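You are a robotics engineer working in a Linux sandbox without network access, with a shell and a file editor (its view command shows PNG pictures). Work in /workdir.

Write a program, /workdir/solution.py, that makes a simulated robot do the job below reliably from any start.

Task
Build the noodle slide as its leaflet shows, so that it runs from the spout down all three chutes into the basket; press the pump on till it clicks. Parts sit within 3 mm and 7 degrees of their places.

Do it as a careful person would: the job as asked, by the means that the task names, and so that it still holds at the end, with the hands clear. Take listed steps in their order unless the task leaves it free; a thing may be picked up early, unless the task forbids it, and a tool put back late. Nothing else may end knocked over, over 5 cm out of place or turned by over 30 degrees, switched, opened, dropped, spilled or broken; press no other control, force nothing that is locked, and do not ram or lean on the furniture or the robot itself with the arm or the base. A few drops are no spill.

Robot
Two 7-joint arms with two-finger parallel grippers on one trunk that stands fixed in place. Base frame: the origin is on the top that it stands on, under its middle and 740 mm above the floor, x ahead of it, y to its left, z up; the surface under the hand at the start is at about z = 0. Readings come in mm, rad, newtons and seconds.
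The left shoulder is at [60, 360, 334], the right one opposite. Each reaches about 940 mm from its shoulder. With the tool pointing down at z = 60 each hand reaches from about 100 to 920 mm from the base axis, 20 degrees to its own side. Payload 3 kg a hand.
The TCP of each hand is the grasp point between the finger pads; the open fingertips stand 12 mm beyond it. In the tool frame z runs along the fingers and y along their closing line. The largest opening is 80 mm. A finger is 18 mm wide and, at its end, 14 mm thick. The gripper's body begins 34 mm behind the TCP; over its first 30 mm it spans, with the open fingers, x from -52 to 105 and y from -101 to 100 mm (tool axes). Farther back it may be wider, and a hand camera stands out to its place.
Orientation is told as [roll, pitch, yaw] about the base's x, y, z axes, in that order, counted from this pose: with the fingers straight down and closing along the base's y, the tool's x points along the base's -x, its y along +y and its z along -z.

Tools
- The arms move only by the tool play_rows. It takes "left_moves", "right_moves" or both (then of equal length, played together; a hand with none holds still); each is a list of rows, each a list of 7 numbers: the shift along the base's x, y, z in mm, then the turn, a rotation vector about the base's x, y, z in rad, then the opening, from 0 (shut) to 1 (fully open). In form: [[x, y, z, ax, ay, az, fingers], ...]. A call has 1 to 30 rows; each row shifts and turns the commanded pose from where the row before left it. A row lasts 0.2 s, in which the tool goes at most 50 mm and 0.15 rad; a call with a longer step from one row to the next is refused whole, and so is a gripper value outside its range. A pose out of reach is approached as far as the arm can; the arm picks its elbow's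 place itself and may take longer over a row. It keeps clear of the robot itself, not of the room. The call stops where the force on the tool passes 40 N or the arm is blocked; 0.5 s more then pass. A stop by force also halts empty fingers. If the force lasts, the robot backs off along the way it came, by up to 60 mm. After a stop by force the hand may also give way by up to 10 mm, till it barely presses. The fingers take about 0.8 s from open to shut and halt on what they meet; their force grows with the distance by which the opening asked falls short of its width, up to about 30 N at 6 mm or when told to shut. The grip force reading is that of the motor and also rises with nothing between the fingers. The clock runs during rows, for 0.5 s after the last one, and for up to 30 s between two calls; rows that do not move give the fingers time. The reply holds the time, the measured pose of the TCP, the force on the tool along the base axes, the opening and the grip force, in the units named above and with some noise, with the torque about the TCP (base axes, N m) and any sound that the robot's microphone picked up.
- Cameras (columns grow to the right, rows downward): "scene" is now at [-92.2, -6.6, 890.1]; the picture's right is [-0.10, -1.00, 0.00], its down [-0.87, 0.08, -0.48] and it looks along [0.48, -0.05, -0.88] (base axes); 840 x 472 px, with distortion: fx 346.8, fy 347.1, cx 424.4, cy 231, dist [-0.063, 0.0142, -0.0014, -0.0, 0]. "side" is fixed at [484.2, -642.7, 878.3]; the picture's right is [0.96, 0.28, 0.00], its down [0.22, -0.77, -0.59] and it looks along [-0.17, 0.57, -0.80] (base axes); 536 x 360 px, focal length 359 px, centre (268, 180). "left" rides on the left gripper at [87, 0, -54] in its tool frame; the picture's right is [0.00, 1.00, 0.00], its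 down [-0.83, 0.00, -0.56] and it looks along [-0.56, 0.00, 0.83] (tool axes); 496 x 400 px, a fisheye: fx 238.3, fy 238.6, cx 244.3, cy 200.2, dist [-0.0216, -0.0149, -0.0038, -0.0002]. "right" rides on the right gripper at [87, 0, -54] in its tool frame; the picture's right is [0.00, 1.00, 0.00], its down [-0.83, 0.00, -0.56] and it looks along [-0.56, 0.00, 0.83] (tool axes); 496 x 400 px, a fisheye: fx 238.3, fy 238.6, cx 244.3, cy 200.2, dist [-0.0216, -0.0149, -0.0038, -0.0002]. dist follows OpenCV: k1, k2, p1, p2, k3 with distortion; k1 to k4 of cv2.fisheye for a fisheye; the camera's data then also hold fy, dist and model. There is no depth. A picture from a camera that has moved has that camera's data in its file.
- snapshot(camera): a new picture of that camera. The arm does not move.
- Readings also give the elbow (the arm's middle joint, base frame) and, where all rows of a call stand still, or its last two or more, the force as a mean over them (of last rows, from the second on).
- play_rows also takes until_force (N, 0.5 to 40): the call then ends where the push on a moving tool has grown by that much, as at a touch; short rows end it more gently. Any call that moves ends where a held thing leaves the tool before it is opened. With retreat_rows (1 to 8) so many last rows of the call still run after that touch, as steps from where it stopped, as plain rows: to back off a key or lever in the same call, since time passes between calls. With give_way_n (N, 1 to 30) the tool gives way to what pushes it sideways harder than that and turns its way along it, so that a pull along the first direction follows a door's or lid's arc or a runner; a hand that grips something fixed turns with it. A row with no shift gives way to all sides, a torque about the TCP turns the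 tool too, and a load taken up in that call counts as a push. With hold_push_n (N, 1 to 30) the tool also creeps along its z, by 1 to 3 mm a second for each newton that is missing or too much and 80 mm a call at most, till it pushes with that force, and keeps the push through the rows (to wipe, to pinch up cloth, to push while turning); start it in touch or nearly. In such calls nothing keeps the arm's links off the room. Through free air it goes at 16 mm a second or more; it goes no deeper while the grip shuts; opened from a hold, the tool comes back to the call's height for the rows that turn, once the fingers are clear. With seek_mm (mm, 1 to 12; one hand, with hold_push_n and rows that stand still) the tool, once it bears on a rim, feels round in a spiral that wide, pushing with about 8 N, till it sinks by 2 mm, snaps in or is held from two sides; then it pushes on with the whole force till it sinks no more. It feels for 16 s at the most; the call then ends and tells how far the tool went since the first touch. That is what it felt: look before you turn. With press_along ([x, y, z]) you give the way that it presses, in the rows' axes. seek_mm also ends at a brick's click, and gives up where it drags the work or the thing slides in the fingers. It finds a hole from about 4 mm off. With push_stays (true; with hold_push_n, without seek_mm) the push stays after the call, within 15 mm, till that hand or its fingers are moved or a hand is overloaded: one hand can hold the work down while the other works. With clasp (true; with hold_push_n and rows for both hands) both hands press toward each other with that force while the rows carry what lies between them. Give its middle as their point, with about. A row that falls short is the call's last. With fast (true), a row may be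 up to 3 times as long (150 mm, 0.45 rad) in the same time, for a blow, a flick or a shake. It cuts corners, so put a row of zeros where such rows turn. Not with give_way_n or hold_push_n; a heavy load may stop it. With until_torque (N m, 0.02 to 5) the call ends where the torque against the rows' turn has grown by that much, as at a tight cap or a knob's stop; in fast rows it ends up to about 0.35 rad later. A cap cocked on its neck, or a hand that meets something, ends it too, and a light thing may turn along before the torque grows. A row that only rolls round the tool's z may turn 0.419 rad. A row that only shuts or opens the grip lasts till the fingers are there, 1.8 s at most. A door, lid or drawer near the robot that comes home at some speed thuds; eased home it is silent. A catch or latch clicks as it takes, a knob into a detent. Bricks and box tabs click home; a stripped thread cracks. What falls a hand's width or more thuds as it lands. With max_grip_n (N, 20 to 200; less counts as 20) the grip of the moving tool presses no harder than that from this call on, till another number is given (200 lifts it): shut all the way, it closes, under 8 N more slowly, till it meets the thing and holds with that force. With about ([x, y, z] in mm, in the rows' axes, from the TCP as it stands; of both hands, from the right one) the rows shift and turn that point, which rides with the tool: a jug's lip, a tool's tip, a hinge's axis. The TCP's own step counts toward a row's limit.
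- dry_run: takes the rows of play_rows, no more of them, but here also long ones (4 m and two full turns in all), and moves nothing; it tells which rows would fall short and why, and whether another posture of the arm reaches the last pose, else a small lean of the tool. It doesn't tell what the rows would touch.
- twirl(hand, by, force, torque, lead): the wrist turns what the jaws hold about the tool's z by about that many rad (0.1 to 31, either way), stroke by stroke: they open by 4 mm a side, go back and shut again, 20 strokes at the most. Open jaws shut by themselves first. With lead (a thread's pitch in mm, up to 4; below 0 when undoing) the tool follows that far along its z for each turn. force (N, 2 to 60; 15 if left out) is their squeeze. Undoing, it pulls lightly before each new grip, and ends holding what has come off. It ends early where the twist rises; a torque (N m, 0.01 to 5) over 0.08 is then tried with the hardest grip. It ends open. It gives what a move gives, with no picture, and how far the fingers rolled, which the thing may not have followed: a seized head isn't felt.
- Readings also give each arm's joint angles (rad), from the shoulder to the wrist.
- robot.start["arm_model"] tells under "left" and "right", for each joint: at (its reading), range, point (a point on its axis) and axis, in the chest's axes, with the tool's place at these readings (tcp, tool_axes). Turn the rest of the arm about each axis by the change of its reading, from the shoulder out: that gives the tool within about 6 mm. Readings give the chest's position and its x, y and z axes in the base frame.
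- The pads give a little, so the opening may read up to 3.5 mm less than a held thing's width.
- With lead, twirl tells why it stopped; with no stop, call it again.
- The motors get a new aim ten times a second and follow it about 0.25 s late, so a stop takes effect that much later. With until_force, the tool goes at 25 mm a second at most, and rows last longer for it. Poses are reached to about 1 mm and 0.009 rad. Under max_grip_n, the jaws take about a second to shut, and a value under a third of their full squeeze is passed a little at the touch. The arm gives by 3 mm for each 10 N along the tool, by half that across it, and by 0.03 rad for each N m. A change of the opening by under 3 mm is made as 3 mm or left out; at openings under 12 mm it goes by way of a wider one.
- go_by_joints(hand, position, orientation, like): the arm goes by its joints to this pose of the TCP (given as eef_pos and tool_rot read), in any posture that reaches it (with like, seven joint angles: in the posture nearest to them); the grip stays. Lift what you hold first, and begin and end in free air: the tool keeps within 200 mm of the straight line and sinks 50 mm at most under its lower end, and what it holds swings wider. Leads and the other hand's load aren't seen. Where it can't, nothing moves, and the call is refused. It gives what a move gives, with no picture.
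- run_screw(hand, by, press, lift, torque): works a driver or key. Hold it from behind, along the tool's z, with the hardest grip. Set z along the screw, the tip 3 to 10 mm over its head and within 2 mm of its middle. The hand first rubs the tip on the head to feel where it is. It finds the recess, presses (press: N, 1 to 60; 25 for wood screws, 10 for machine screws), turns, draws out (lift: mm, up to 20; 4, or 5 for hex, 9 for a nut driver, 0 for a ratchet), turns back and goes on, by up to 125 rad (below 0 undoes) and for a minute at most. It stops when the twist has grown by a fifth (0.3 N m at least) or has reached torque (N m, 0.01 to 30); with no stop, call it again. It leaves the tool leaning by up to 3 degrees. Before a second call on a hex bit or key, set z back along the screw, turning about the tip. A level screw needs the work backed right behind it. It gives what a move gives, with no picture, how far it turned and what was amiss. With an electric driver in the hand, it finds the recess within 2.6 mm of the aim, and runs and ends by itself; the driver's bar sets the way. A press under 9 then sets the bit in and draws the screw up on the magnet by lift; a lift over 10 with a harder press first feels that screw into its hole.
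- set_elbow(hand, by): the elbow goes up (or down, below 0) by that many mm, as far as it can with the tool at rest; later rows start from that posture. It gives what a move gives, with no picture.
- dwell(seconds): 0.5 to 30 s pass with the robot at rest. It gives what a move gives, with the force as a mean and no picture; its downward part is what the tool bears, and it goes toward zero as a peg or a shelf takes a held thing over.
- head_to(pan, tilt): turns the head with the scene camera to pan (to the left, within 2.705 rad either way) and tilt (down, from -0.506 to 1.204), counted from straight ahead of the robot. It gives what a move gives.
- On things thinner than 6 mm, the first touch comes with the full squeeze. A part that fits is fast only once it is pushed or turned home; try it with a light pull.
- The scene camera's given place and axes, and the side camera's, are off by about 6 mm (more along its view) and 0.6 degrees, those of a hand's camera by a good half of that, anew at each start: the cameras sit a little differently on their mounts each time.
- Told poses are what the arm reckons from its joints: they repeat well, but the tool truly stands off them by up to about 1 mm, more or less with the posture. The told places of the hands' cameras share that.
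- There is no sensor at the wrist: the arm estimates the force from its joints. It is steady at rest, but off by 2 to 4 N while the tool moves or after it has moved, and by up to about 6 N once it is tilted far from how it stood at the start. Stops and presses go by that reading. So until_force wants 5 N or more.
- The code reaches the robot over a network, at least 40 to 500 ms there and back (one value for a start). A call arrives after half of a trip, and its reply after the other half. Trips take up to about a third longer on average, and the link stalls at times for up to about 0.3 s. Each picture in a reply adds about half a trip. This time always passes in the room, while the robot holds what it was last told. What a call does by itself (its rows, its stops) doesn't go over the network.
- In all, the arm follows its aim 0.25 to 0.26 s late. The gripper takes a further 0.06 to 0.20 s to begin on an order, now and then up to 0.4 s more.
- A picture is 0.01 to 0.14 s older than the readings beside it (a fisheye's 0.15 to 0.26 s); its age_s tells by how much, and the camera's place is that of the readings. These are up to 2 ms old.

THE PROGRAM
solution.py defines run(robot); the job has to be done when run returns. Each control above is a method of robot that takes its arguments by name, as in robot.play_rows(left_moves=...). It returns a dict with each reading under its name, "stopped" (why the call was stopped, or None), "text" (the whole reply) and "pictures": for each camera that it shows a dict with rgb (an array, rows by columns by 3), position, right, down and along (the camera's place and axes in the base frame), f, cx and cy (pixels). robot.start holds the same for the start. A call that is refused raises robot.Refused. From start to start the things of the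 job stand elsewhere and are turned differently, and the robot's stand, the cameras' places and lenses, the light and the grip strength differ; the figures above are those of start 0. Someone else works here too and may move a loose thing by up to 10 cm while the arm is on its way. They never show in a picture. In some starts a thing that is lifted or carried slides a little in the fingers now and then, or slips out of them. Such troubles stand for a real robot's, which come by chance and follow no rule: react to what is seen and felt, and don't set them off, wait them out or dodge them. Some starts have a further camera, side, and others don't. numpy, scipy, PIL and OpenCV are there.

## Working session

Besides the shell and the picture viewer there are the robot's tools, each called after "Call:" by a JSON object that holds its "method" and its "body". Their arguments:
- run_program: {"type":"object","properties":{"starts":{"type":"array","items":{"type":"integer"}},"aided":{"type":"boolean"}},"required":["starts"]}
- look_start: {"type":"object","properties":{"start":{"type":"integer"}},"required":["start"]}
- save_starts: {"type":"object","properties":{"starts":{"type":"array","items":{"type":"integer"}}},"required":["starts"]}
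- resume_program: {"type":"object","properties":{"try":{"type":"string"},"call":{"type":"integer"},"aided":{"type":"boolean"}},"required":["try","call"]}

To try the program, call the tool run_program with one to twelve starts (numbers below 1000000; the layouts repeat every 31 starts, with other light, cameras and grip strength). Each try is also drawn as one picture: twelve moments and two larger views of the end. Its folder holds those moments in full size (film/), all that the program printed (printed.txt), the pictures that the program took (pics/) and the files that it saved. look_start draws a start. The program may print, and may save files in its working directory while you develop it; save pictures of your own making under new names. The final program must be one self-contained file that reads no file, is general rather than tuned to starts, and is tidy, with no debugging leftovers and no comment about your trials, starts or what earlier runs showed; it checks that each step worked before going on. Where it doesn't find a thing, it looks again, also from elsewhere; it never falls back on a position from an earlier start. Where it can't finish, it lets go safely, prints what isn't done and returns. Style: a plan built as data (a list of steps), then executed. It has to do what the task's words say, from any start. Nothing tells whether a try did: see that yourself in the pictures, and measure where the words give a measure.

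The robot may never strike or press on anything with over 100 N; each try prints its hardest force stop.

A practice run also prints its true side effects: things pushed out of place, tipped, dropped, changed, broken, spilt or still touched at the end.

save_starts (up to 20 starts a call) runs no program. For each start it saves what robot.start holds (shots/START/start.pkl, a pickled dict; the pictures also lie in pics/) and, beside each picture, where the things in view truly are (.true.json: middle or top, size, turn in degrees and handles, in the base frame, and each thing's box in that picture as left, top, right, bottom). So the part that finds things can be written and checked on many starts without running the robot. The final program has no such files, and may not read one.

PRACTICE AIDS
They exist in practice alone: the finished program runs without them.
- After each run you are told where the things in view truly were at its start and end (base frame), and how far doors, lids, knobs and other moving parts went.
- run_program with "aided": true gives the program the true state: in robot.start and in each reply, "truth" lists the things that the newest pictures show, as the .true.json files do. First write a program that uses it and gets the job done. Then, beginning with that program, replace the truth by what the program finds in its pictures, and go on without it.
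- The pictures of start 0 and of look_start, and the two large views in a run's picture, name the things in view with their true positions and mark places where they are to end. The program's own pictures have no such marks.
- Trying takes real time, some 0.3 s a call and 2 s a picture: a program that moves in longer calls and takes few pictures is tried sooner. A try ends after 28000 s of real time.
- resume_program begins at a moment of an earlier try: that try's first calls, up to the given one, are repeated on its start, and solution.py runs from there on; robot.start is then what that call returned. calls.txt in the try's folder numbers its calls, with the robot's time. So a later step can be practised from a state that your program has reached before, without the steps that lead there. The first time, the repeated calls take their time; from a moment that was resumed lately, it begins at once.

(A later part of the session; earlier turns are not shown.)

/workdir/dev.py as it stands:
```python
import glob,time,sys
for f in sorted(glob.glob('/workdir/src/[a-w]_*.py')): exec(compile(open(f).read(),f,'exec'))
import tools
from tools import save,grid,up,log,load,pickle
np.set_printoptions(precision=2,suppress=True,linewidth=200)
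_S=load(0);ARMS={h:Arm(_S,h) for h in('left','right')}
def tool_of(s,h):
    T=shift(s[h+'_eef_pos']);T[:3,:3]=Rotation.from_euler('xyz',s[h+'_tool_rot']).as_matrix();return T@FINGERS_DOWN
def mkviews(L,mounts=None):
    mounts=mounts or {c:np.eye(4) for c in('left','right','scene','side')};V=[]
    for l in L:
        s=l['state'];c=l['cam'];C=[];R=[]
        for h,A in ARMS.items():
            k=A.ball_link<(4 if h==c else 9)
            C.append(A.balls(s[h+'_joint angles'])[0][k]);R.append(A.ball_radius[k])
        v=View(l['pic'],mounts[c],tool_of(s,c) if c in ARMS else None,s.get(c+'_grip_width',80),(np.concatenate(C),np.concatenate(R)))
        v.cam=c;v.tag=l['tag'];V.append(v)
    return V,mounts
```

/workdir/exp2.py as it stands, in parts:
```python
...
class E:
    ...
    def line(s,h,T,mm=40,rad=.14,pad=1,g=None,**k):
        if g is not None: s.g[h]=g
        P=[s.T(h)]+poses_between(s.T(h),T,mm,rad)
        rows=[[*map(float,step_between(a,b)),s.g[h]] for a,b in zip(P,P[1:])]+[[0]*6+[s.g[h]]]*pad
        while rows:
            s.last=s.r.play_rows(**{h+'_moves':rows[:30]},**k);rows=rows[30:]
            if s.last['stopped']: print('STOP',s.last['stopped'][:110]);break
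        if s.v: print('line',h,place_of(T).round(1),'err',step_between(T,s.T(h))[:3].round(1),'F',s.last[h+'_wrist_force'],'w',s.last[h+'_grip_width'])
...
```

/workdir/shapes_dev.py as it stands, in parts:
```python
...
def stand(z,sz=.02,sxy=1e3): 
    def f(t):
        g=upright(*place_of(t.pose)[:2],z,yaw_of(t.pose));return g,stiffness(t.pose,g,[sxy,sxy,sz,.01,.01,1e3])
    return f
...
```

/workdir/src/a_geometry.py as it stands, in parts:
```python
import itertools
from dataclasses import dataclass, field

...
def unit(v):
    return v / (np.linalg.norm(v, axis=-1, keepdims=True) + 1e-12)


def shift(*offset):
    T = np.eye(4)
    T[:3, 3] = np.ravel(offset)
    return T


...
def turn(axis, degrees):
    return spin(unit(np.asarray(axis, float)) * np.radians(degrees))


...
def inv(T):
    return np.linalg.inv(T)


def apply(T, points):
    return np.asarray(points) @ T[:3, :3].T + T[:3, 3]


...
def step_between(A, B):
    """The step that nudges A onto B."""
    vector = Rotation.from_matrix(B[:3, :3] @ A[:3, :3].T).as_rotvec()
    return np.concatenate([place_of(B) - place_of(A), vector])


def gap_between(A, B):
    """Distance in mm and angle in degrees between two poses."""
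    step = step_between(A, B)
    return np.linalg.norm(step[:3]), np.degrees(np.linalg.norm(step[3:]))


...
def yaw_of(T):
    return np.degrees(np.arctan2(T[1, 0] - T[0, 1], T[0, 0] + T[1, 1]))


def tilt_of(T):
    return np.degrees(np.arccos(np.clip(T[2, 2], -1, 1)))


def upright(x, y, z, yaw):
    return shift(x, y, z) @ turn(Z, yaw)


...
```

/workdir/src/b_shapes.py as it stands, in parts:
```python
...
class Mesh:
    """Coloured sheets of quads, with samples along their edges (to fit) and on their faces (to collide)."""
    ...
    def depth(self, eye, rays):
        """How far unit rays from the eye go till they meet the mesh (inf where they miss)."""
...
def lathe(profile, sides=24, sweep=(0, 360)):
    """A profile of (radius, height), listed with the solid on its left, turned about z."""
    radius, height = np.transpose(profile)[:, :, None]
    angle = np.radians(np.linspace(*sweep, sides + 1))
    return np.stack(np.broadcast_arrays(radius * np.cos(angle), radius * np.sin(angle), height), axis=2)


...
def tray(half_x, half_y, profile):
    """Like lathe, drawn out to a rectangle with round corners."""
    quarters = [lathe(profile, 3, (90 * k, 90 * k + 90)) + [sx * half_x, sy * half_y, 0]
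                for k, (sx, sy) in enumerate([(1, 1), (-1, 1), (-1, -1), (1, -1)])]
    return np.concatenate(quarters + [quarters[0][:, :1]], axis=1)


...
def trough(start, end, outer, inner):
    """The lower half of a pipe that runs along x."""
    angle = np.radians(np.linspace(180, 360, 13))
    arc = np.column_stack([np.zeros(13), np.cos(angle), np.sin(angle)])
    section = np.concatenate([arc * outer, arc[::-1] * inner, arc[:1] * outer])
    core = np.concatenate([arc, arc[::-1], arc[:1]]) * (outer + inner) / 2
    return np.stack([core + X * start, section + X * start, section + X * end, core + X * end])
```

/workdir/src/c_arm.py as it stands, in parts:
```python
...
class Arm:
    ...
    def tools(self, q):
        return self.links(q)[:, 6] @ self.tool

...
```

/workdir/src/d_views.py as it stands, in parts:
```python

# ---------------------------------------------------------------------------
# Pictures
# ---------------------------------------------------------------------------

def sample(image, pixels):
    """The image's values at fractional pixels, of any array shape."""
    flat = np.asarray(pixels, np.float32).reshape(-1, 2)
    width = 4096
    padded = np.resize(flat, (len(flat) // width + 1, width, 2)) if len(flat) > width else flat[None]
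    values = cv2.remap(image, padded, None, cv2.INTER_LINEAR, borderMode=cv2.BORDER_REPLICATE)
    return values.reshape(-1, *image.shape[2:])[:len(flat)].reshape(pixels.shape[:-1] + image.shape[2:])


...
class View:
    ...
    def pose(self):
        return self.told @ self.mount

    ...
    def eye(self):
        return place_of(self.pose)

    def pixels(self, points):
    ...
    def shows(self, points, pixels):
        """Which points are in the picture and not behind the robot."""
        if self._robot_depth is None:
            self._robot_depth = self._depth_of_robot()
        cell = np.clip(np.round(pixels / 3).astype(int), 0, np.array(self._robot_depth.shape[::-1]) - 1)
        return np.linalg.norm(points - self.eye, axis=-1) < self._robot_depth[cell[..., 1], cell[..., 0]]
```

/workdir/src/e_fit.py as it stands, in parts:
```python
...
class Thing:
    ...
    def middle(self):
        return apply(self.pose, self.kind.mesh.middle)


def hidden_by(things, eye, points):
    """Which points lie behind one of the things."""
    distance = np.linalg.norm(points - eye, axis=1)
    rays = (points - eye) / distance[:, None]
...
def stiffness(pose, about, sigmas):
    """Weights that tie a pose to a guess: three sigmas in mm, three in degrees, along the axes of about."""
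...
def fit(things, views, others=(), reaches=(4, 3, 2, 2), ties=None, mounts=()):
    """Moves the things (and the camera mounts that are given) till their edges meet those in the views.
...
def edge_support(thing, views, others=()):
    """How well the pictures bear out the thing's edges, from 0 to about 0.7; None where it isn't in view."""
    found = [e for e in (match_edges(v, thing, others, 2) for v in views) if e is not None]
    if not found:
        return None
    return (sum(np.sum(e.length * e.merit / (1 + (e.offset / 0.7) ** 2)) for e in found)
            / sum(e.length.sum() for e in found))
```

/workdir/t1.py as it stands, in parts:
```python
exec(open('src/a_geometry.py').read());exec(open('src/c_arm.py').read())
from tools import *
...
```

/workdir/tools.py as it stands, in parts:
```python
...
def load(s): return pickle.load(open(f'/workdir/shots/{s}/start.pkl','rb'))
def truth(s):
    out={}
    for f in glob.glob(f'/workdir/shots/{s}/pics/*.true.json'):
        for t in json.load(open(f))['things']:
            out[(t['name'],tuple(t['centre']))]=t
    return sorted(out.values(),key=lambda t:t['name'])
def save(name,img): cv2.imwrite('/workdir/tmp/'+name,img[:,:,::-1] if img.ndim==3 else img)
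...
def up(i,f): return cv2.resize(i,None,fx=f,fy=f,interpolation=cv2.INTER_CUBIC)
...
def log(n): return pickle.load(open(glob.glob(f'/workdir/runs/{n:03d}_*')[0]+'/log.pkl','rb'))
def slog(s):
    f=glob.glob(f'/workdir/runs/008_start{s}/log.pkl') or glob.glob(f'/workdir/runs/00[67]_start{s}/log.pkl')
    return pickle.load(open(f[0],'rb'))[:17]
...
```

View /workdir/tmp/a.png

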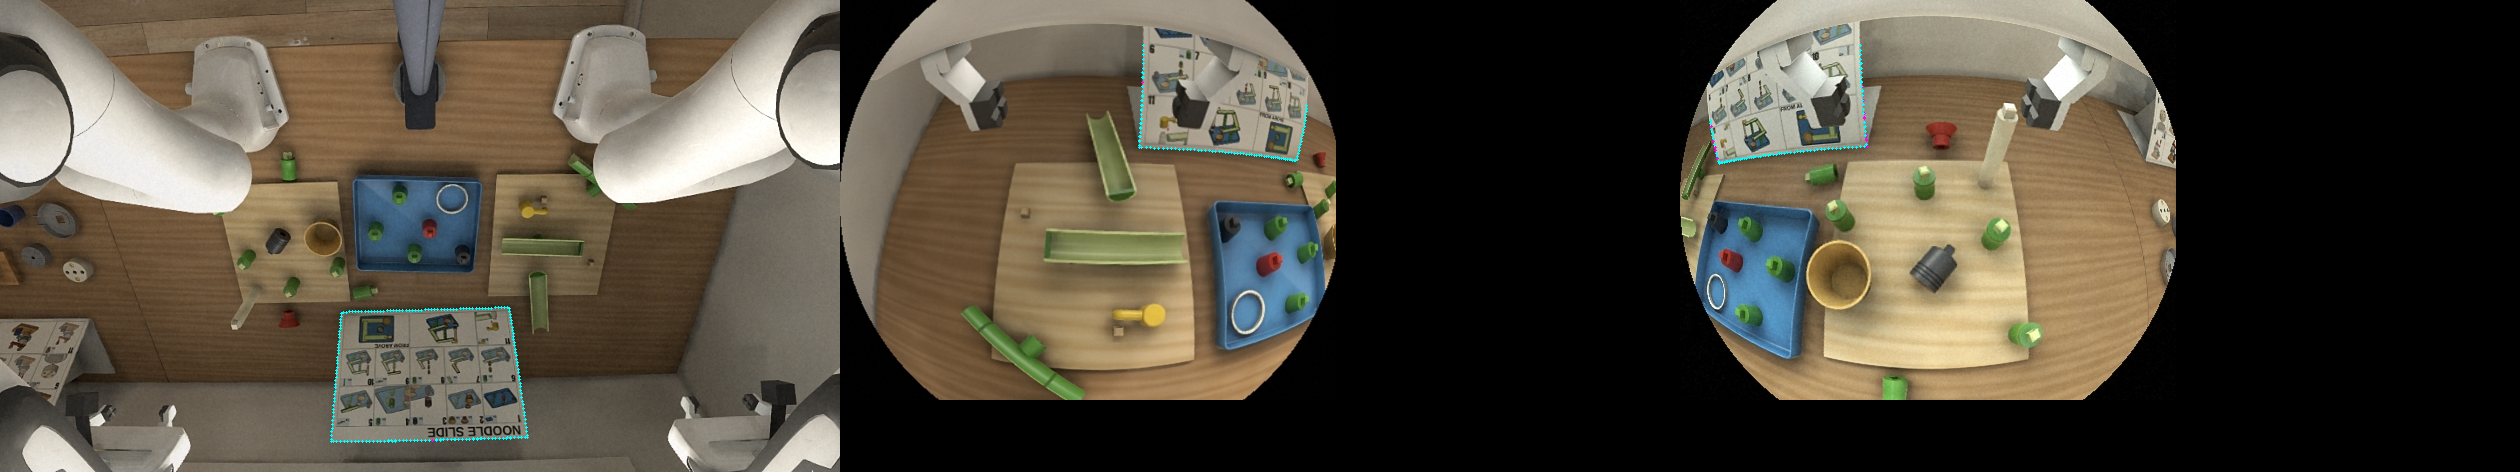

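```bash
cd /workdir; python - <<'EOF'
s=open('src/b_tkinds.py').read()
col=s[s.index("def ramp"):]
open('src/d_colours.py','w').write("\n\n# ---------------------------------------------------------------------------\n# Pictures\n# ---------------------------------------------------------------------------\n\n"+col)
v=open('src/d_views.py').read()
open('src/d_views.py','w').write("\n\n"+v[v.index("def sample"):])
EOF
cat > src/b_tkinds.py <<'EOF'


@dataclass(eq=False)
class Kind:
    name: str
    colour: str             # what it is looked for by
    mesh: Mesh
    attitudes: tuple        # (roll, pitch) in degrees, in which it can come to rest
    count: int = 1
    round_body: bool = False
    top: float = 0.0        # height of the face that the next part sits on


POSTS = {"black post": ("dark", -108.1, 70.0), "red post": ("red", -30.0, 8.0),
         "first green post": ("green", 37.4, -70.0), "second green post": ("green", 90.0, 17.4),
         "third green post": ("green", 2.4, 70.0)}
POST_TOP, BASIN_FLOOR, RING = 36.0, 4.0, (-76.0, -62.0)
CHUTE_AXIS = shift(0, 0, 41.5) @ turn(Y, 5)
STANDING = ((0, 0),)
TUMBLED = STANDING + tuple((0, pitch) for pitch in (23, 45, 65, 90, 112))


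def cylinder(radius, low, high, sides=24):
    return lathe([(0, low), (radius, low), (radius, high), (0, high)], sides)


def basin_mesh():
    sheets = [("blue", tray(120, 95, [(0, 0), (13.8, 0), (15, 33), (12.5, 33), (11.3, BASIN_FLOOR)]))]
    for colour, x, y in POSTS.values():
        sheets += [(colour, cylinder(15.1, 0, POST_TOP) + [x, y, 0]), (colour, peg(POST_TOP) + [x, y, 0])]
    around = np.radians(np.arange(-90, 271, 30))
    tube = np.column_stack([32.2 + 2.3 * np.cos(around), 11 + 2.3 * np.sin(around)])
    return Mesh(*sheets, ("white", lathe(tube) + [*RING, 0]), spacing=3.5)


def leaflet_mesh():
    section = np.array([[0, -97, 5], [0, -95, 4], [0, 56, 265], [0, 54, 266], [0, -97, 5]], float)
    core = np.tile(section[:4].mean(axis=0), (5, 1))
    return Mesh(("white", np.stack([core - X * 210, section - X * 210, section + X * 210, core + X * 210])), spacing=7)


def chute_mesh():
    end_plate = lathe([(0, -87.4), (19.5, -87.4), (19.5, -85), (0, -85)], 12, (-90, 90))
    return Mesh(("green", apply(CHUTE_AXIS, trough(-87.4, 87.6, 20.1, 16.9))),
                ("green", apply(CHUTE_AXIS @ turn(Y, 90), end_plate)),
                ("green", cylinder(12.8, 0, 22.5)), spacing=3)


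def spout_mesh():
    nozzle = lathe([(0, 12), (5.8, 12), (5.8, 29), (3, 32.5), (0, 32.5)], 12) + [43, 0, 0]
    return Mesh(("yellow", cylinder(14, 0, 35.6)), ("yellow", nozzle),
                ("yellow", apply(shift(0, 0, 27.5) @ turn(Y, 90), cylinder(6, 10, 43, 12))))


def dish_mesh():
    bowl = lathe([(0, 0), (13.3, 0), (13.3, 17), (26.8, 32.5), (26.8, 33.8), (24.8, 33.8), (21, 29)])
    return Mesh(("red", bowl), ("any", lathe([(21, 29), (0, 29)])))


def basket_mesh():
    profile = [(0, 0), (28.3, 0), (38.6, 46.5), (40.6, 47), (40.6, 49.5), (37.4, 49.5), (26.5, 2), (0, 2)]
    return Mesh(("straw", lathe(profile, 32)), spacing=3)


def pegged(colour, peg_colour, radius, height):
    return Mesh((colour, cylinder(radius, 0, height)), (peg_colour, peg(height)))


BASIN = Kind("basin", "blue", basin_mesh(), STANDING)
LEAFLET = Kind("leaflet", "white", leaflet_mesh(), STANDING)
CHUTE = Kind("chute", "green", chute_mesh(), count=3,
             attitudes=((0, 0), (0, 12), (0, -14), (0, -24), (22, 0), (-22, 0), (80, 0), (-80, 0), (180, -5)))
JOINT = Kind("joint", "green", pegged("green", "pale", 14.8, 42), TUMBLED, count=6, round_body=True, top=42.0)
PUMP = Kind("pump", "dark", pegged("dark", "dark", 20, 45), TUMBLED, round_body=True, top=45.0)
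RISER = Kind("riser", "white", pegged("white", "white", 12, 140), STANDING + ((0, 78), (0, 90), (0, 102)),
             round_body=True, top=140.0)
DISH = Kind("dish", "red", dish_mesh(), STANDING + ((0, 30), (0, 69), (0, 180)), round_body=True)
BASKET = Kind("basket", "straw", basket_mesh(), STANDING + ((0, 13), (0, 76)), round_body=True)
SPOUT = Kind("spout", "yellow", spout_mesh(),
             attitudes=((0, 0), (0, 22), (0, -22), (25, 0), (-25, 0), (90, 10), (-90, 10), (180, 0)))
PARTS = (BASKET, DISH, PUMP, SPOUT, CHUTE, JOINT, RISER)
EOF
cat >> dev.py <<'EOF'
def kind_of(name):
    if 'board' in name: return None
    for k in (LEAFLET,BASIN,*PARTS):
        if k.name in name: return k
def mstr(m): return step_between(np.eye(4),m)*[1,1,1,57.3,57.3,57.3]
EOF
cat > t7.py <<'EOF'
from shapes_dev import *
REF={}
for s in tools.SURVEYS:
    V,M=mkviews(tools.slog(s));T=tools.truth(s);t0=time.time()
    t=[t for t in T if 'basin' in t['name']][0]
    b=Thing(BASIN,upright(*t['centre'][:2],0,t['yaw']))
    fit([b],V,reaches=(8,6,4,3,2,2),ties={b:stand(0)(b)},mounts=[M['left'],M['right'],M['scene']])
    out=[b]
    for t in T:
        K=kind_of(t['name'])
        if K in(None,BASIN): continue
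        c=np.array(t['centre']);vs=sorted(V[1:],key=lambda v:np.linalg.norm(v.eye-c))[:8]
        if t['tilt']<3: Rs=[turn(Z,t['yaw'])]
        elif K.round_body: Rs=[turn(Z,a)@turn(Y,p) for a in range(0,360,30) for p in {t['tilt'],180-t['tilt']}]
        else: Rs=[turn(Z,t['yaw'])@turn([np.cos(a),np.sin(a),0],t['tilt']) for a in np.radians(np.arange(0,360,30))]
        res=[]
        for R in Rs:
            th=Thing(K,shift(c-apply(R,K.mesh.middle))@R)
            fit([th],vs[:5],[b],reaches=(4,3,2),ties={th:(th.pose.copy(),stiffness(th.pose,shift(th.middle),[.3,.3,.3,5,5,5] if len(Rs)>1 else [1,1,1,.1,.1,.3]))});res.append((edge_support(th,vs,[b]) or 0,th))
        res.sort(key=lambda a:-a[0]);th=res[0][1];out.append(th)
        if res[0][0]<.25 or abs(tilt_of(th.pose)-t['tilt'])>4: print(s,K.name,c,t['tilt'],round(res[0][0],2),th.middle,round(tilt_of(th.pose)))
    REF[s]=([(t.kind.name,t.pose) for t in out],M);print(s,time.time()-t0)
pickle.dump(REF,open('ref.pkl','wb'))
EOF
python t7.py
```

```text
0 basket [ 477. -216.   33.] 0 0.21 [ 477.12 -216.26   32.6 ] 0
0 riser [ 465. -405.   85.] 0 0.21 [ 466.32 -404.97   85.88] 0
0 dish [ 368. -280.   25.] 0 0.24 [ 368.53 -280.88   24.42] 0
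0 2.620978832244873
3 basket [ 422. -208.   33.] 0 0.24 [ 421.17 -207.4    32.77] 0
3 leaflet [633. -24. 133.] 0 0.18 [629.4  -28.17 132.88] 0
3 2.4362823963165283
6 dish [ 167. -250.   19.] 69 0.3 [ 166.56 -250.08   19.28] 73
6 2.915121555328369
9 basket [ 527. -152.   30.] 11 0.23 [ 526.99 -152.23   29.86] 15
9 leaflet [651. 221. 133.] 0 0.2 [649.41 221.02 133.53] 0
9 2.2437374591827393
14 basket [ 449. -149.   33.] 0 0.22 [ 449.15 -148.64   31.72] 0
14 leaflet [658. 135. 133.] 0 0.15 [656.13 134.21 134.04] 0
14 2.1376278400421143
18 joint [ 504. -181.   15.] 90 0.23 [ 503.19 -181.68   14.98] 91
18 basket [317. -46.  33.] 0 0.23 [315.75 -47.21  33.85] 0
18 leaflet [647. 263. 133.] 0 0.17 [644.13 264.78 132.66] 0
18 riser [ 465. -105.   85.] 0 0.24 [ 463.83 -106.36   85.9 ] 0
18 1.5821967124938965
21 leaflet [638.   3. 133.] 0 0.18 [635.38   2.84 135.  ] 0
21 2.757429361343384
23 basket [465. -31.  33.] 0 0.24 [464.25 -31.09  34.4 ] 0
23 leaflet [650. 175. 133.] 0 0.18 [646.52 177.13 134.15] 0
23 2.3883581161499023
24 leaflet [638. 255. 133.] 0 0.18 [633.86 253.16 134.04] 0
24 3.028665781021118
30 chute [435. 268.  32.] 0 0.23 [436.39 268.26  32.3 ] 0
30 basket [ 444. -257.   33.] 0 0.2 [ 443.18 -256.48   31.74] 0
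30 leaflet [641.  54. 133.] 0 0.13 [637.15  52.19 133.47] 0
30 riser [ 445. -427.   85.] 0 0.2 [ 444.18 -426.85   85.85] 0
30 dish [ 522. -380.   17.] 0 0.23 [ 520.63 -379.99   18.26] 0
30 1.839224100112915
```

```bash
cd /workdir; cat >> dev.py <<'EOF'
KN={k.name:k for k in (LEAFLET,BASIN,*PARTS)}
def ref(s):
    th,M=pickle.load(open('/workdir/ref.pkl','rb'))[s];V,M=mkviews(tools.slog(s),M)
    return [Thing(KN[n],p) for n,p in th],V,M
EOF
cat > t8.py <<'EOF'
from dev import *
import matplotlib;matplotlib.use('Agg');import matplotlib.pyplot as plt
EOF
python t8.py 2>&1 | tail -1
cat > t8.py <<'EOF'
from dev import *
cols=dict(basin=(0,0,255),leaflet=(150,150,150),chute=(120,220,0),joint=(0,140,0),pump=(0,0,0),riser=(255,0,255),dish=(255,0,0),basket=(255,140,0),spout=(200,200,0),wood=(0,200,200))
im=np.full((700,1400,3),255,'u1');rng=np.random.default_rng(0);meds=[]
for s in tools.SURVEYS:
    T,V,M=ref(s)
    for v in V[1::1]:
        lg=np.log(cv2.GaussianBlur(v.rgb,(0,0),.6)+8);ch=np.dstack([lg[...,0]-lg[...,1],lg[...,2]-lg[...,1],lg[...,1]])
        w=(ch[...,0]>.05)&(ch[...,0]<.55)&(ch[...,1]<-.2)&(ch[...,1]>-.8);med=np.median(ch[w],0);meds.append([s,*med])
        for t in T+[None]:
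            if t is None: P=np.c_[rng.uniform(150,520,30),T[0].pose[1,3]+rng.uniform(-500,500,30),np.full(30,8.)];n='wood';ok=~hidden_by(T,v.eye,P)
            else:
                m=t.kind.mesh;n=t.kind.name;P=apply(t.pose,m.skin[rng.choice(len(m.skin),8)])
                ok=~hidden_by([o for o in T if o is not t],v.eye,P)
                for d in (X,Y,-X,-Y): ok&=np.isfinite(m.depth(apply(inv(t.pose),v.eye),unit(P+apply(v.pose,d*3)-v.eye-v.eye)@t.pose[:3,:3]))
            px=v.pixels(P);ok&=v.shows(P,px)
            if not ok.any(): continue
            c=sample(ch.astype('f4'),px[ok])
            for q in c:
                for off,(x,y) in((0,(q[0],q[1])),(700,((q[1]-q[0])-(med[1]-med[0])-.3,(q[2]-med[2])*.7))):
                    cv2.circle(im,(int(off+350+x*220),int(280-y*220)),1,cols[n],-1)
for off in(0,700):
  for a in np.arange(-1.5,1.6,.5):
    cv2.line(im,(int(off+350+a*220),0),(int(off+350+a*220),700),(200,200,200));cv2.line(im,(off,int(280-a*220)),(off+700,int(280-a*220)),(200,200,200))
    cv2.putText(im,str(a),(int(off+350+a*220),12),0,.4,(0,0,0));cv2.putText(im,str(a),(off,int(280-a*220)),0,.4,(0,0,0))
save('a.png',im);meds=np.array(meds)
for s in tools.SURVEYS: m=meds[meds[:,0]==s];print(s,m[:8,1:].mean(0),m[8:,1:].mean(0),m[:8,1:].std(0))
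EOF
python t8.py
```

```text
ModuleNotFoundError: No module named 'matplotlib'
0 [ 0.24 -0.37  4.44] [ 0.25 -0.39  4.67] [0.01 0.01 0.16]
3 [ 0.22 -0.35  4.36] [ 0.22 -0.34  4.49] [0.01 0.   0.16]
6 [ 0.25 -0.37  4.53] [ 0.22 -0.36  4.6 ] [0.01 0.01 0.06]
9 [ 0.27 -0.38  4.55] [ 0.23 -0.35  4.58] [0.01 0.01 0.05]
14 [ 0.26 -0.33  4.66] [ 0.26 -0.36  4.61] [0.01 0.01 0.09]
18 [ 0.21 -0.33  4.51] [ 0.19 -0.33  4.6 ] [0.01 0.01 0.04]
21 [ 0.23 -0.34  4.72] [ 0.18 -0.32  4.92] [0.   0.01 0.11]
23 [ 0.24 -0.33  4.54] [ 0.25 -0.32  4.5 ] [0.01 0.01 0.07]
24 [ 0.25 -0.35  4.69] [ 0.22 -0.34  4.69] [0.01 0.01 0.05]
30 [ 0.3  -0.38  4.52] [ 0.29 -0.37  4.53] [0.01 0.01 0.09]
```

View /workdir/tmp/a.png

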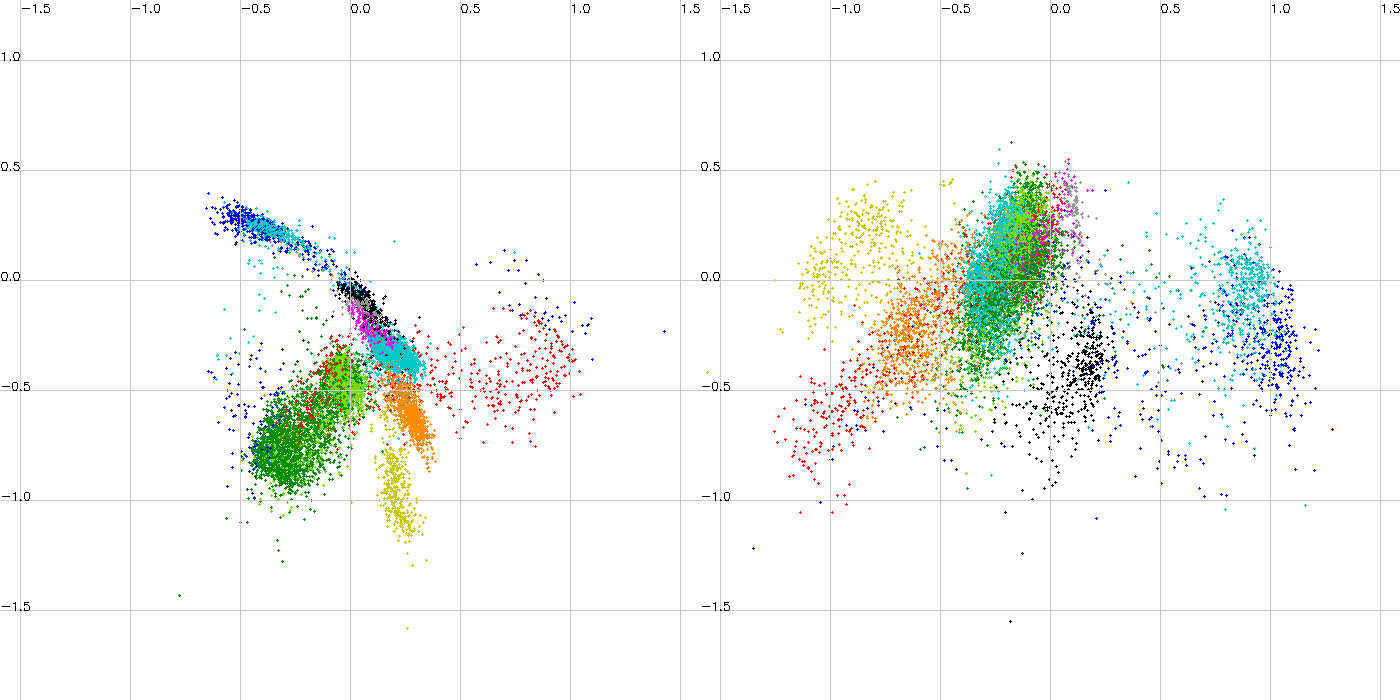

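```bash
cd /workdir; cat > src/d_colours.py <<'EOF'


# ---------------------------------------------------------------------------
# Pictures
# ---------------------------------------------------------------------------

def ramp(value, low, high):
    return np.clip((value - low) / (high - low), 0, 1)


def colour_maps(rgb):
    """How well each pixel fits each colour. The wooden top in the picture sets the white balance."""
    r, g, b = np.moveaxis(np.log(cv2.GaussianBlur(rgb, (0, 0), 0.6) + 8), -1, 0)
    red, blue = r - g, b - g
    wood = (red > 0.08) & (red < 0.5) & (blue < -0.22) & (blue > -0.55)
    light = g - np.median(g[g > 3])
    if wood.mean() > 0.05:
        red = red - np.clip(np.median(red[wood]) - 0.235, -0.08, 0.08)
        blue = blue - np.clip(np.median(blue[wood]) + 0.35, -0.08, 0.08)
        light = g - np.median(g[wood])
    cool, orange = blue - red, red + 0.3 * blue
    green = ramp(red + 0.5 * blue, -0.08, -0.18) * ramp(red, 0.13, 0.05) * ramp(blue, -0.1, -0.25)
    neutral = ramp(cool, 0.2, 0.05) * (1 - green)
    return {"green": green,
            "pale": green * ramp(red, -0.25, -0.1),
            "blue": ramp(cool, 0.05, 0.35) * ramp(blue, -0.05, 0.08),
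            "red": ramp(red, 0.42, 0.6),
            "yellow": ramp(blue, -0.55, -0.75) * ramp(orange, 0.04, -0.02) * ramp(red, 0.05, 0.12),
            "straw": ramp(blue, -0.42, -0.52) * ramp(orange, -0.02, 0.03) * ramp(red, 0.5, 0.42),
            "dark": neutral * ramp(cool, -0.45, -0.3) * ramp(light, 0.2, -0.15),
            "white": neutral * ramp(cool, -0.52, -0.32) * ramp(light, -0.3, 0.0),
            "any": np.zeros_like(red)}
EOF
cat > src/f_find.py <<'EOF'


# ---------------------------------------------------------------------------
# Finding things: colour proposes poses, edges decide
# ---------------------------------------------------------------------------

def colour_vote(views, colour, points):
    """The share of the views in which each point has the colour."""
    total, count = np.zeros(len(points)), np.full(len(points), 0.3)
    for view in views:
        pixels = view.pixels(points)
        shown = view.shows(points, pixels)
        total += sample(view.colours[colour], pixels) * shown
        count += shown
    return total / count


@functools.cache
def templates(kind):
    """The kind at rest in many ways: the cell size, and for each way a pose, cells on it and cells beside it."""
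    mesh, found = kind.mesh, []
    cell = max(5.0, mesh.radius / 20)
    for roll, pitch in kind.attitudes:
        turns = 1 if kind.round_body and pitch % 180 == 0 else 16 if mesh.radius < 60 else 36
        for yaw in np.arange(turns) * 360 / turns:
            pose = turn(Z, yaw) @ turn(Y, pitch) @ turn(X, roll) @ shift(-mesh.middle)
            pose = shift(0, 0, BASIN_FLOOR - apply(pose, mesh.corners)[:, 2].min()) @ pose
            on = np.unique(np.round(apply(pose, mesh.skin) / cell).astype(int), axis=0)
            half = np.abs(on[:, :2]).max() + 3
            footprint = np.zeros((2 * half + 1,) * 2, bool)
            footprint[on[:, 0] + half, on[:, 1] + half] = True
            away = ndimage.distance_transform_edt(~ndimage.binary_fill_holes(footprint))
            ring = np.argwhere((away > 0.9) & (away < 2.3)) - half
            spread = np.arange(160)
            beside = np.column_stack([ring[spread * len(ring) // 160], on[spread * 7919 % len(on), 2]])
            found.append((pose, on[spread * len(on) // 160], beside))
    return cell, *(np.array(column) for column in zip(*found))


def nearest_views(views, point, count):
    seen = [v for v in views if v.shows(point, v.pixels(point))]
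    return sorted(seen, key=lambda v: np.linalg.norm(v.eye - point) / v.focal[0])[:count]


def likeness(thing, views, others):
    """How well edges and colour bear out the thing; 0 where it is not in view."""
    points = apply(thing.pose, thing.kind.mesh.skin[::len(thing.kind.mesh.skin) // 80])
    total = count = 0.0
    for view in views:
        pixels = view.pixels(points)
        shown = view.shows(points, pixels) & ~hidden_by(others, view.eye, points)
        total += sample(view.colours[thing.kind.colour], pixels)[shown].sum()
        count += shown.sum()
    return edge_support(thing, views, others) * ramp(total / (count + 1), 0.05, 0.4)


def overlaps(thing, others):
    """Whether much of the thing would lie in one of the others."""
    points = thing.skin[::3]
    return any(np.mean(cKDTree(other.skin).query(points, distance_upper_bound=5)[0] < 5) > 0.3
               for other in others if np.linalg.norm(other.middle - thing.middle) < other.kind.mesh.radius + 30)


def best_fit(kind, guesses, views, others, reaches):
    """The guessed pose that fits best once it is refined, as (likeness, thing)."""
    tried = []
    for pose in guesses:
        thing = Thing(kind, pose)
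        level = {thing: (pose, stiffness(pose, pose, [50, 50, 4, 0.1, 0.1, 50]))} if kind.attitudes == STANDING else None
        fit([thing], views, others, reaches, level)
        tried.append((likeness(thing, views, others), thing))
    return max(tried, key=lambda entry: entry[0])


def find(kind, views, known, low, high, wanted):
    """Up to so many things of a kind, other than the known ones, between two corners on the table."""
    cell, poses, on, beside = templates(kind)
    margin = np.abs(beside[..., :2]).max()
    xs, ys = (np.arange(a - margin * cell, b + (margin + 1) * cell, cell) for a, b in zip(low, high))
    grid = np.stack(np.meshgrid(xs, ys, np.arange(on[..., 2].max() + 1) * cell, indexing="ij"), axis=-1)
    rough = colour_vote(views, kind.colour, grid[1::3, 1::3, ::2].reshape(-1, 3)).reshape(grid[1::3, 1::3, ::2].shape[:3])
    likely = cv2.resize(np.uint8(ndimage.maximum_filter(rough.max(axis=2), 3) > 0.2), grid.shape[1::-1]) > 0
    vote = np.zeros(grid.shape[:3], np.float32)
    vote[likely] = colour_vote(views, kind.colour, grid[likely].reshape(-1, 3)).reshape(-1, grid.shape[2])

    def strike_out(thing):
        cells = np.round((thing.skin - grid[0, 0, 0]) / cell).astype(int)
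        taken = np.zeros(vote.shape, bool)
        taken[tuple(cells[((cells >= 0) & (cells < vote.shape)).all(axis=1)].T)] = True
        vote[ndimage.maximum_filter(taken, 3)] = 0

    for thing in known:
        strike_out(thing)
    strides = np.array(vote.strides) // vote.itemsize
    on, beside = on @ strides, beside @ strides
    untried = np.zeros(vote.shape[:2], bool)
    untried[margin:-margin, margin:-margin] = True
    spots = np.indices(untried.shape).transpose(1, 2, 0)
    found = []
    for _ in range(wanted + 4):
        mass = ndimage.gaussian_filter((vote ** 3).sum(axis=2), kind.mesh.radius / cell / 3) * untried
        if mass.max() < 0.1:
            break
        near = np.linalg.norm(spots - np.unravel_index(mass.argmax(), mass.shape), axis=2) < 0.5 * margin + 1
        here = spots[near & untried]
        untried &= ~near
        index, flat = (here @ strides[:2])[:, None], vote.ravel()
        scores = np.array([flat[index + a].mean(axis=1) - flat[index + b].mean(axis=1) for a, b in zip(on, beside)])
        ranked = np.argsort(-scores.max(axis=1))[:14]
        if scores.max() < 0.12:
            continue
        guesses = [shift(grid[(*here[scores[k].argmax()], 0)]) @ poses[k] for k in ranked]
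        close = nearest_views(views, apply(guesses[0], kind.mesh.middle), 7)
        others = known + [thing for _, thing in found]
        _, thing = best_fit(kind, guesses, close, others, (cell + 1, cell - 1, 3))
        score, thing = best_fit(kind, [thing.pose], close, others, (3, 2, 2))
        if score > CONVINCING and not overlaps(thing, others):
            found.append((score, thing))
            strike_out(thing)
        if sum(score > 1.5 * CONVINCING for score, _ in found) == wanted:
            break
        DEBUG and print('   ',kind.name,round(scores.max(),2),round(score,2),thing.middle.round())
    return [thing for _, thing in sorted(found, key=lambda entry: -entry[0])[:wanted]]
EOF
python - <<'EOF'
s=open('src/a_geometry.py').read()
s=s.replace("import itertools\n","import functools\nimport itertools\n")
open('src/a_geometry.py','w').write(s)
s=open('src/e_fit.py').read()
s=s.replace('''        return apply(self.pose, self.kind.mesh.middle)
''','''        return apply(self.pose, self.kind.mesh.middle)

    @property
    def skin(self):
        return apply(self.pose, self.kind.mesh.skin)
''')
s=s.replace("from 0 to about 0.7; None where it isn't in view.","from 0 to about 0.7.").replace("""    if not found:
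        return None
    return (sum""","""    if not found:
        return 0.0
    return (sum""")
s=s.replace("@dataclass(eq=False)\nclass Thing:","CONVINCING = 0.16     # the least likeness at which a thing counts as seen\nDEBUG = False\n\n\n@dataclass(eq=False)\nclass Thing:")
open('src/e_fit.py','w').write(s)
EOF
cat > t9.py <<'EOF'
from dev import *
import dev
dev.DEBUG=len(sys.argv)>2
def err(t,T):
    o=min((o for o in T if o.kind is t.kind),key=lambda o:np.linalg.norm(o.middle-t.middle),default=t)
    a=np.degrees(np.arccos(np.clip(o.pose[:3,2]@t.pose[:3,2],-1,1))) if t.kind.round_body else gap_between(o.pose,t.pose)[1]
    return np.linalg.norm(o.middle-t.middle),a
for s in (eval(sys.argv[1]) if len(sys.argv)>1 else tools.SURVEYS):
    T=ref(s)[0];V,M=mkviews(tools.slog(s));t0=time.process_time()
    B=find(BASIN,V[:1],[],(200,-250),(520,450),1)
    if not B: print(s,'no basin');continue
    b=B[0];line='%d basin0 %.1f/%.1f'%(s,*err(b,T))
    fit([b],V,reaches=(8,6,4,3,2,2),ties={b:(b.pose,stiffness(b.pose,upright(*b.pose[:2,3],0,0),[1e3]*6))} and {b:(upright(*b.pose[:2,3],0,yaw_of(b.pose)),stiffness(b.pose,b.pose,[99,99,.02,.01,.01,99]))},mounts=[M['left'],M['right'],M['scene']])
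    known=[b];y=b.pose[1,3]
    for K in(LEAFLET,*PARTS):
        F=find(K,V,known,(110,y-560) if K is not LEAFLET else (500,y-250),(620,y+560) if K is not LEAFLET else (750,y+250),K.count)
        sc=[likeness(t,nearest_views(V,t.middle,7),known) for t in F];known+=F
        E=[err(t,T) for t in F]
        line+=' | %s %s%.2f %.1f/%.0f'%(K.name[:3],'' if len(F)==K.count else 'MISSING%d '%(K.count-len(F)),min(sc,default=0),max([e[0] for e in E],default=0),max([e[1] for e in E],default=0))
    print(line,'t%.0f'%(time.process_time()-t0))
EOF
export OMP_NUM_THREADS=1 OPENBLAS_NUM_THREADS=1; time python t9.py
```

```text
0 basin0 9.3/179.2 | lea 0.26 0.0/0 | bas 0.24 0.5/6 | dis MISSING1 0.00 0.0/0 | pum 0.22 7.9/155 | spo 0.33 0.5/2 | chu 0.39 1.1/1 | joi 0.27 337.2/3 | ris 0.30 345.1/92 t27
3 basin0 17.3/0.1 | lea 0.16 151.7/89 | bas 0.25 2.3/1 | dis MISSING1 0.00 0.0/0 | pum 0.42 0.6/0 | spo 0.41 0.9/2 | chu 0.37 1.7/4 | joi 0.26 4.8/10 | ris 0.28 377.2/92 t16
6 basin0 7.6/0.0 | lea 0.18 0.0/0 | bas 0.31 1.8/3 | dis 0.40 1.4/4 | pum 0.36 0.2/2 | spo 0.41 0.3/2 | chu 0.42 0.7/1 | joi 0.34 2.9/6 | ris 0.35 378.8/91 t12
9 basin0 17.8/0.3 | lea 0.26 318.8/178 | bas 0.28 1.2/1 | dis 0.26 0.9/1 | pum 0.40 0.6/0 | spo 0.38 0.4/1 | chu 0.41 0.6/1 | joi 0.22 540.6/156 | ris 0.26 480.4/89 t11
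14 basin0 9.5/0.2 | lea 0.21 175.5/1 | bas 0.24 1.0/6 | dis 0.18 1.1/1 | pum 0.48 1.2/1 | spo 0.30 0.4/2 | chu 0.32 1.7/2 | joi 0.30 1.1/1 | ris 0.29 596.7/90 t11
18 basin0 15.2/0.1 | lea MISSING1 0.00 0.0/0 | bas 0.25 1.6/1 | dis 0.21 0.2/0 | pum 0.40 1.5/0 | spo 0.35 0.3/2 | chu 0.40 2.1/3 | joi 0.26 3.6/5 | ris 0.30 367.2/91 t11
21 basin0 6.4/0.5 | lea 0.17 237.5/177 | bas 0.27 2.1/2 | dis 0.44 0.5/0 | pum 0.48 0.2/0 | spo 0.36 1.2/2 | chu 0.43 0.9/1 | joi 0.30 4.7/11 | ris 0.35 407.5/92 t10
23 basin0 6.1/0.4 | lea 0.34 131.8/0 | bas 0.27 2.5/4 | dis 0.26 1.2/1 | pum 0.41 0.6/1 | spo 0.42 0.4/1 | chu 0.39 0.6/1 | joi MISSING1 0.39 1.2/1 | ris 0.36 552.2/101 t12
24 basin0 18.7/0.4 | lea 0.15 176.0/91 | bas 0.19 5.4/7 | dis MISSING1 0.00 0.0/0 | pum 0.22 6.9/19 | spo 0.19 4.0/13 | chu 0.28 17.0/178 | joi 0.19 603.0/100 | ris 0.22 422.1/92 t17
30 basin0 14.2/0.0 | lea 0.47 17.0/1 | bas 0.17 0.8/5 | dis MISSING1 0.00 0.0/0 | pum 0.35 0.5/1 | spo 0.20 5.9/19 | chu 0.22 9.2/180 | joi 0.18 14.0/179 | ris 0.24 419.8/92 t18
real	2m29.538s
user	2m28.510s
sys	0m0.982s
```

```bash
cd /workdir; python - <<'EOF'
s=open('src/d_colours.py').read()
s=s.replace('''    return {"green": green,''','''    scarlet = ramp(red, 0.42, 0.6)
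    ringed = ndimage.binary_fill_holes(cv2.dilate(np.uint8(red > 0.42), np.ones((3, 3))))
    return {"green": green,''').replace('''"red": ramp(red, 0.42, 0.6),''','''"red": np.maximum(scarlet, cv2.erode(np.float32(ringed), np.ones((5, 5)))),''')
open('src/d_colours.py','w').write(s)
s=open('src/b_tkinds.py').read()
s=s.replace("    top: float = 0.0 ","    band: float = 200.0     # it is looked for up to this height\n    top: float = 0.0 ")
s=s.replace('leaflet_mesh(), STANDING)','leaflet_mesh(), STANDING, band=50.0)')
s=s.replace("STANDING + ((0, 78), (0, 90), (0, 102)),\n             round_body","STANDING, round_body")
open('src/b_tkinds.py','w').write(s)
s=open('src/f_find.py').read()
s=s.replace("""            on = np.unique(np.round(apply(pose, mesh.skin) / cell).astype(int), axis=0)
""","""            skin = apply(pose, mesh.skin)
            on = np.unique(np.round(skin[skin[:, 2] < kind.band] / cell).astype(int), axis=0)
""")
s=s.replace("        DEBUG and print('   ',kind.name,round(scores.max(),2),round(score,2),thing.middle.round())\n","")
s=s.replace("        if score > CONVINCING and","        DEBUG and print('   ',kind.name,round(scores.max(),2),round(score,2),thing.middle.round())\n        if score > CONVINCING and")
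open('src/f_find.py','w').write(s)
s=open('t9.py').read()
a=s.index("    fit([b],V");b=s.index("    known=[b]")
s=s[:a]+'''    b=find(BASIN,V[1:],[],b.pose[:2,3]-60,b.pose[:2,3]+60,1)[0];line+=' %.1f/%.1f'%err(b,T)
    fit([b],V,reaches=(8,6,4,3,2,2),ties={b:(upright(*b.pose[:2,3],0,yaw_of(b.pose)),stiffness(b.pose,b.pose,[99,99,.02,.01,.01,99]))},mounts=[M['left'],M['right'],M['scene']])
'''+s[b:]
open('t9.py','w').write(s)
EOF
export OMP_NUM_THREADS=1 OPENBLAS_NUM_THREADS=1; (python t9.py "[0,3,6,14,18]" > tmp/o1 & python t9.py "[21,24,30]" > tmp/o2;  python t9.py "[9,23]" 1 >>tmp/o2; wait); cat tmp/o1 tmp/o2
```

```text
0 basin0 9.3/179.2 1.2/0.3 | lea 0.40 0.0/0 | bas 0.24 0.7/6 | dis 0.31 0.5/1 | pum 0.22 2.1/33 | spo 0.33 0.3/2 | chu 0.39 0.6/1 | joi 0.28 0.9/2 | ris MISSING1 0.00 0.0/0 t14
3 basin0 17.3/0.1 1.0/180.0 | lea 0.29 50.1/1 | bas 0.25 2.8/1 | dis 0.35 1.4/1 | pum 0.42 1.3/0 | spo 0.40 2.2/2 | chu 0.36 1.5/4 | joi 0.27 154.0/10 | ris MISSING1 0.00 0.0/0 t16
6 basin0 7.6/0.0 3.4/0.2 | lea 0.56 0.0/0 | bas 0.30 1.7/3 | dis 0.40 1.4/4 | pum 0.36 0.3/1 | spo 0.41 0.4/2 | chu 0.42 0.7/1 | joi 0.34 2.7/6 | ris MISSING1 0.00 0.0/0 t11
14 basin0 9.5/0.2 1.6/0.8 | lea 0.64 19.6/0 | bas 0.24 1.0/6 | dis 0.32 1.1/1 | pum 0.48 1.1/1 | spo 0.30 0.4/2 | chu 0.32 1.7/2 | joi 0.29 1.1/1 | ris MISSING1 0.00 0.0/0 t12
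18 basin0 15.3/0.1 1.9/0.5 | lea 0.29 80.7/0 | bas 0.25 1.6/1 | dis 0.30 0.2/0 | pum 0.39 1.3/1 | spo 0.35 0.4/2 | chu 0.40 2.0/3 | joi 0.26 3.7/5 | ris MISSING1 0.00 0.0/0 t10
21 basin0 6.4/0.5 3.9/179.8 | lea 0.34 85.5/1 | bas 0.27 2.5/2 | dis 0.44 1.3/0 | pum 0.48 0.8/0 | spo 0.35 1.8/2 | chu 0.43 0.6/1 | joi 0.26 224.4/91 | ris MISSING1 0.00 0.0/0 t12
24 basin0 18.7/0.4 4.5/0.5 | lea 0.26 167.3/6 | bas 0.29 1.6/2 | dis 0.36 0.4/2 | pum 0.45 0.4/1 | spo 0.33 0.2/1 | chu 0.44 1.1/2 | joi MISSING1 0.32 1.8/1 | ris MISSING1 0.00 0.0/0 t13
    basin 0.56 0.42 [340. 168.  16.]
    basin 0.56 0.16 [340. 153.  22.]
    basin 0.16 0.08 [405. 233.  32.]Traceback (most recent call last):
  File "/workdir/t9.py", line 13, in <module>
    b=find(BASIN,V[1:],[],b.pose[:2,3]-60,b.pose[:2,3]+60,1)[0];line+=' %.1f/%.1f'%err(b,T)
      ~~~~~~~~~~~~~~~~~~~~~~~~~~~~~~~~~~~~~~~~~~~~~~~~~~~~~~^^^
IndexError: list index out of range
Traceback (most recent call last):
  File "/workdir/t9.py", line 13, in <module>
    b=find(BASIN,V[1:],[],b.pose[:2,3]-60,b.pose[:2,3]+60,1)[0];line+=' %.1f/%.1f'%err(b,T)
      ~~~~~~~~~~~~~~~~~~~~~~~~~~~~~~~~~~~~~~~~~~~~~~~~~~~~~~^^^
IndexError: list index out of range
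```

```bash
cd /workdir; cat > t4.py <<'EOF'
from dev import *
ims=[]
for s in(0,14,30,21):
    T,V,M=ref(s);r=[t for t in T if t.kind is RISER][0]
    for i in(9,14,15,16):
        v=V[i];p=v.pixels(r.middle);R=50
        c=lambda a:cv2.getRectSubPix(a,(2*R,2*R),(float(p[0]),float(p[1])))[::-1,::-1]
        ims+=[up(c(v.rgb).astype('u1'),1.7),up((c(v.colours['white'])*255).astype('u1'),1.7)]
save('a.png',grid(ims,8))
EOF
python t4.py
```

```text
(no output)
```

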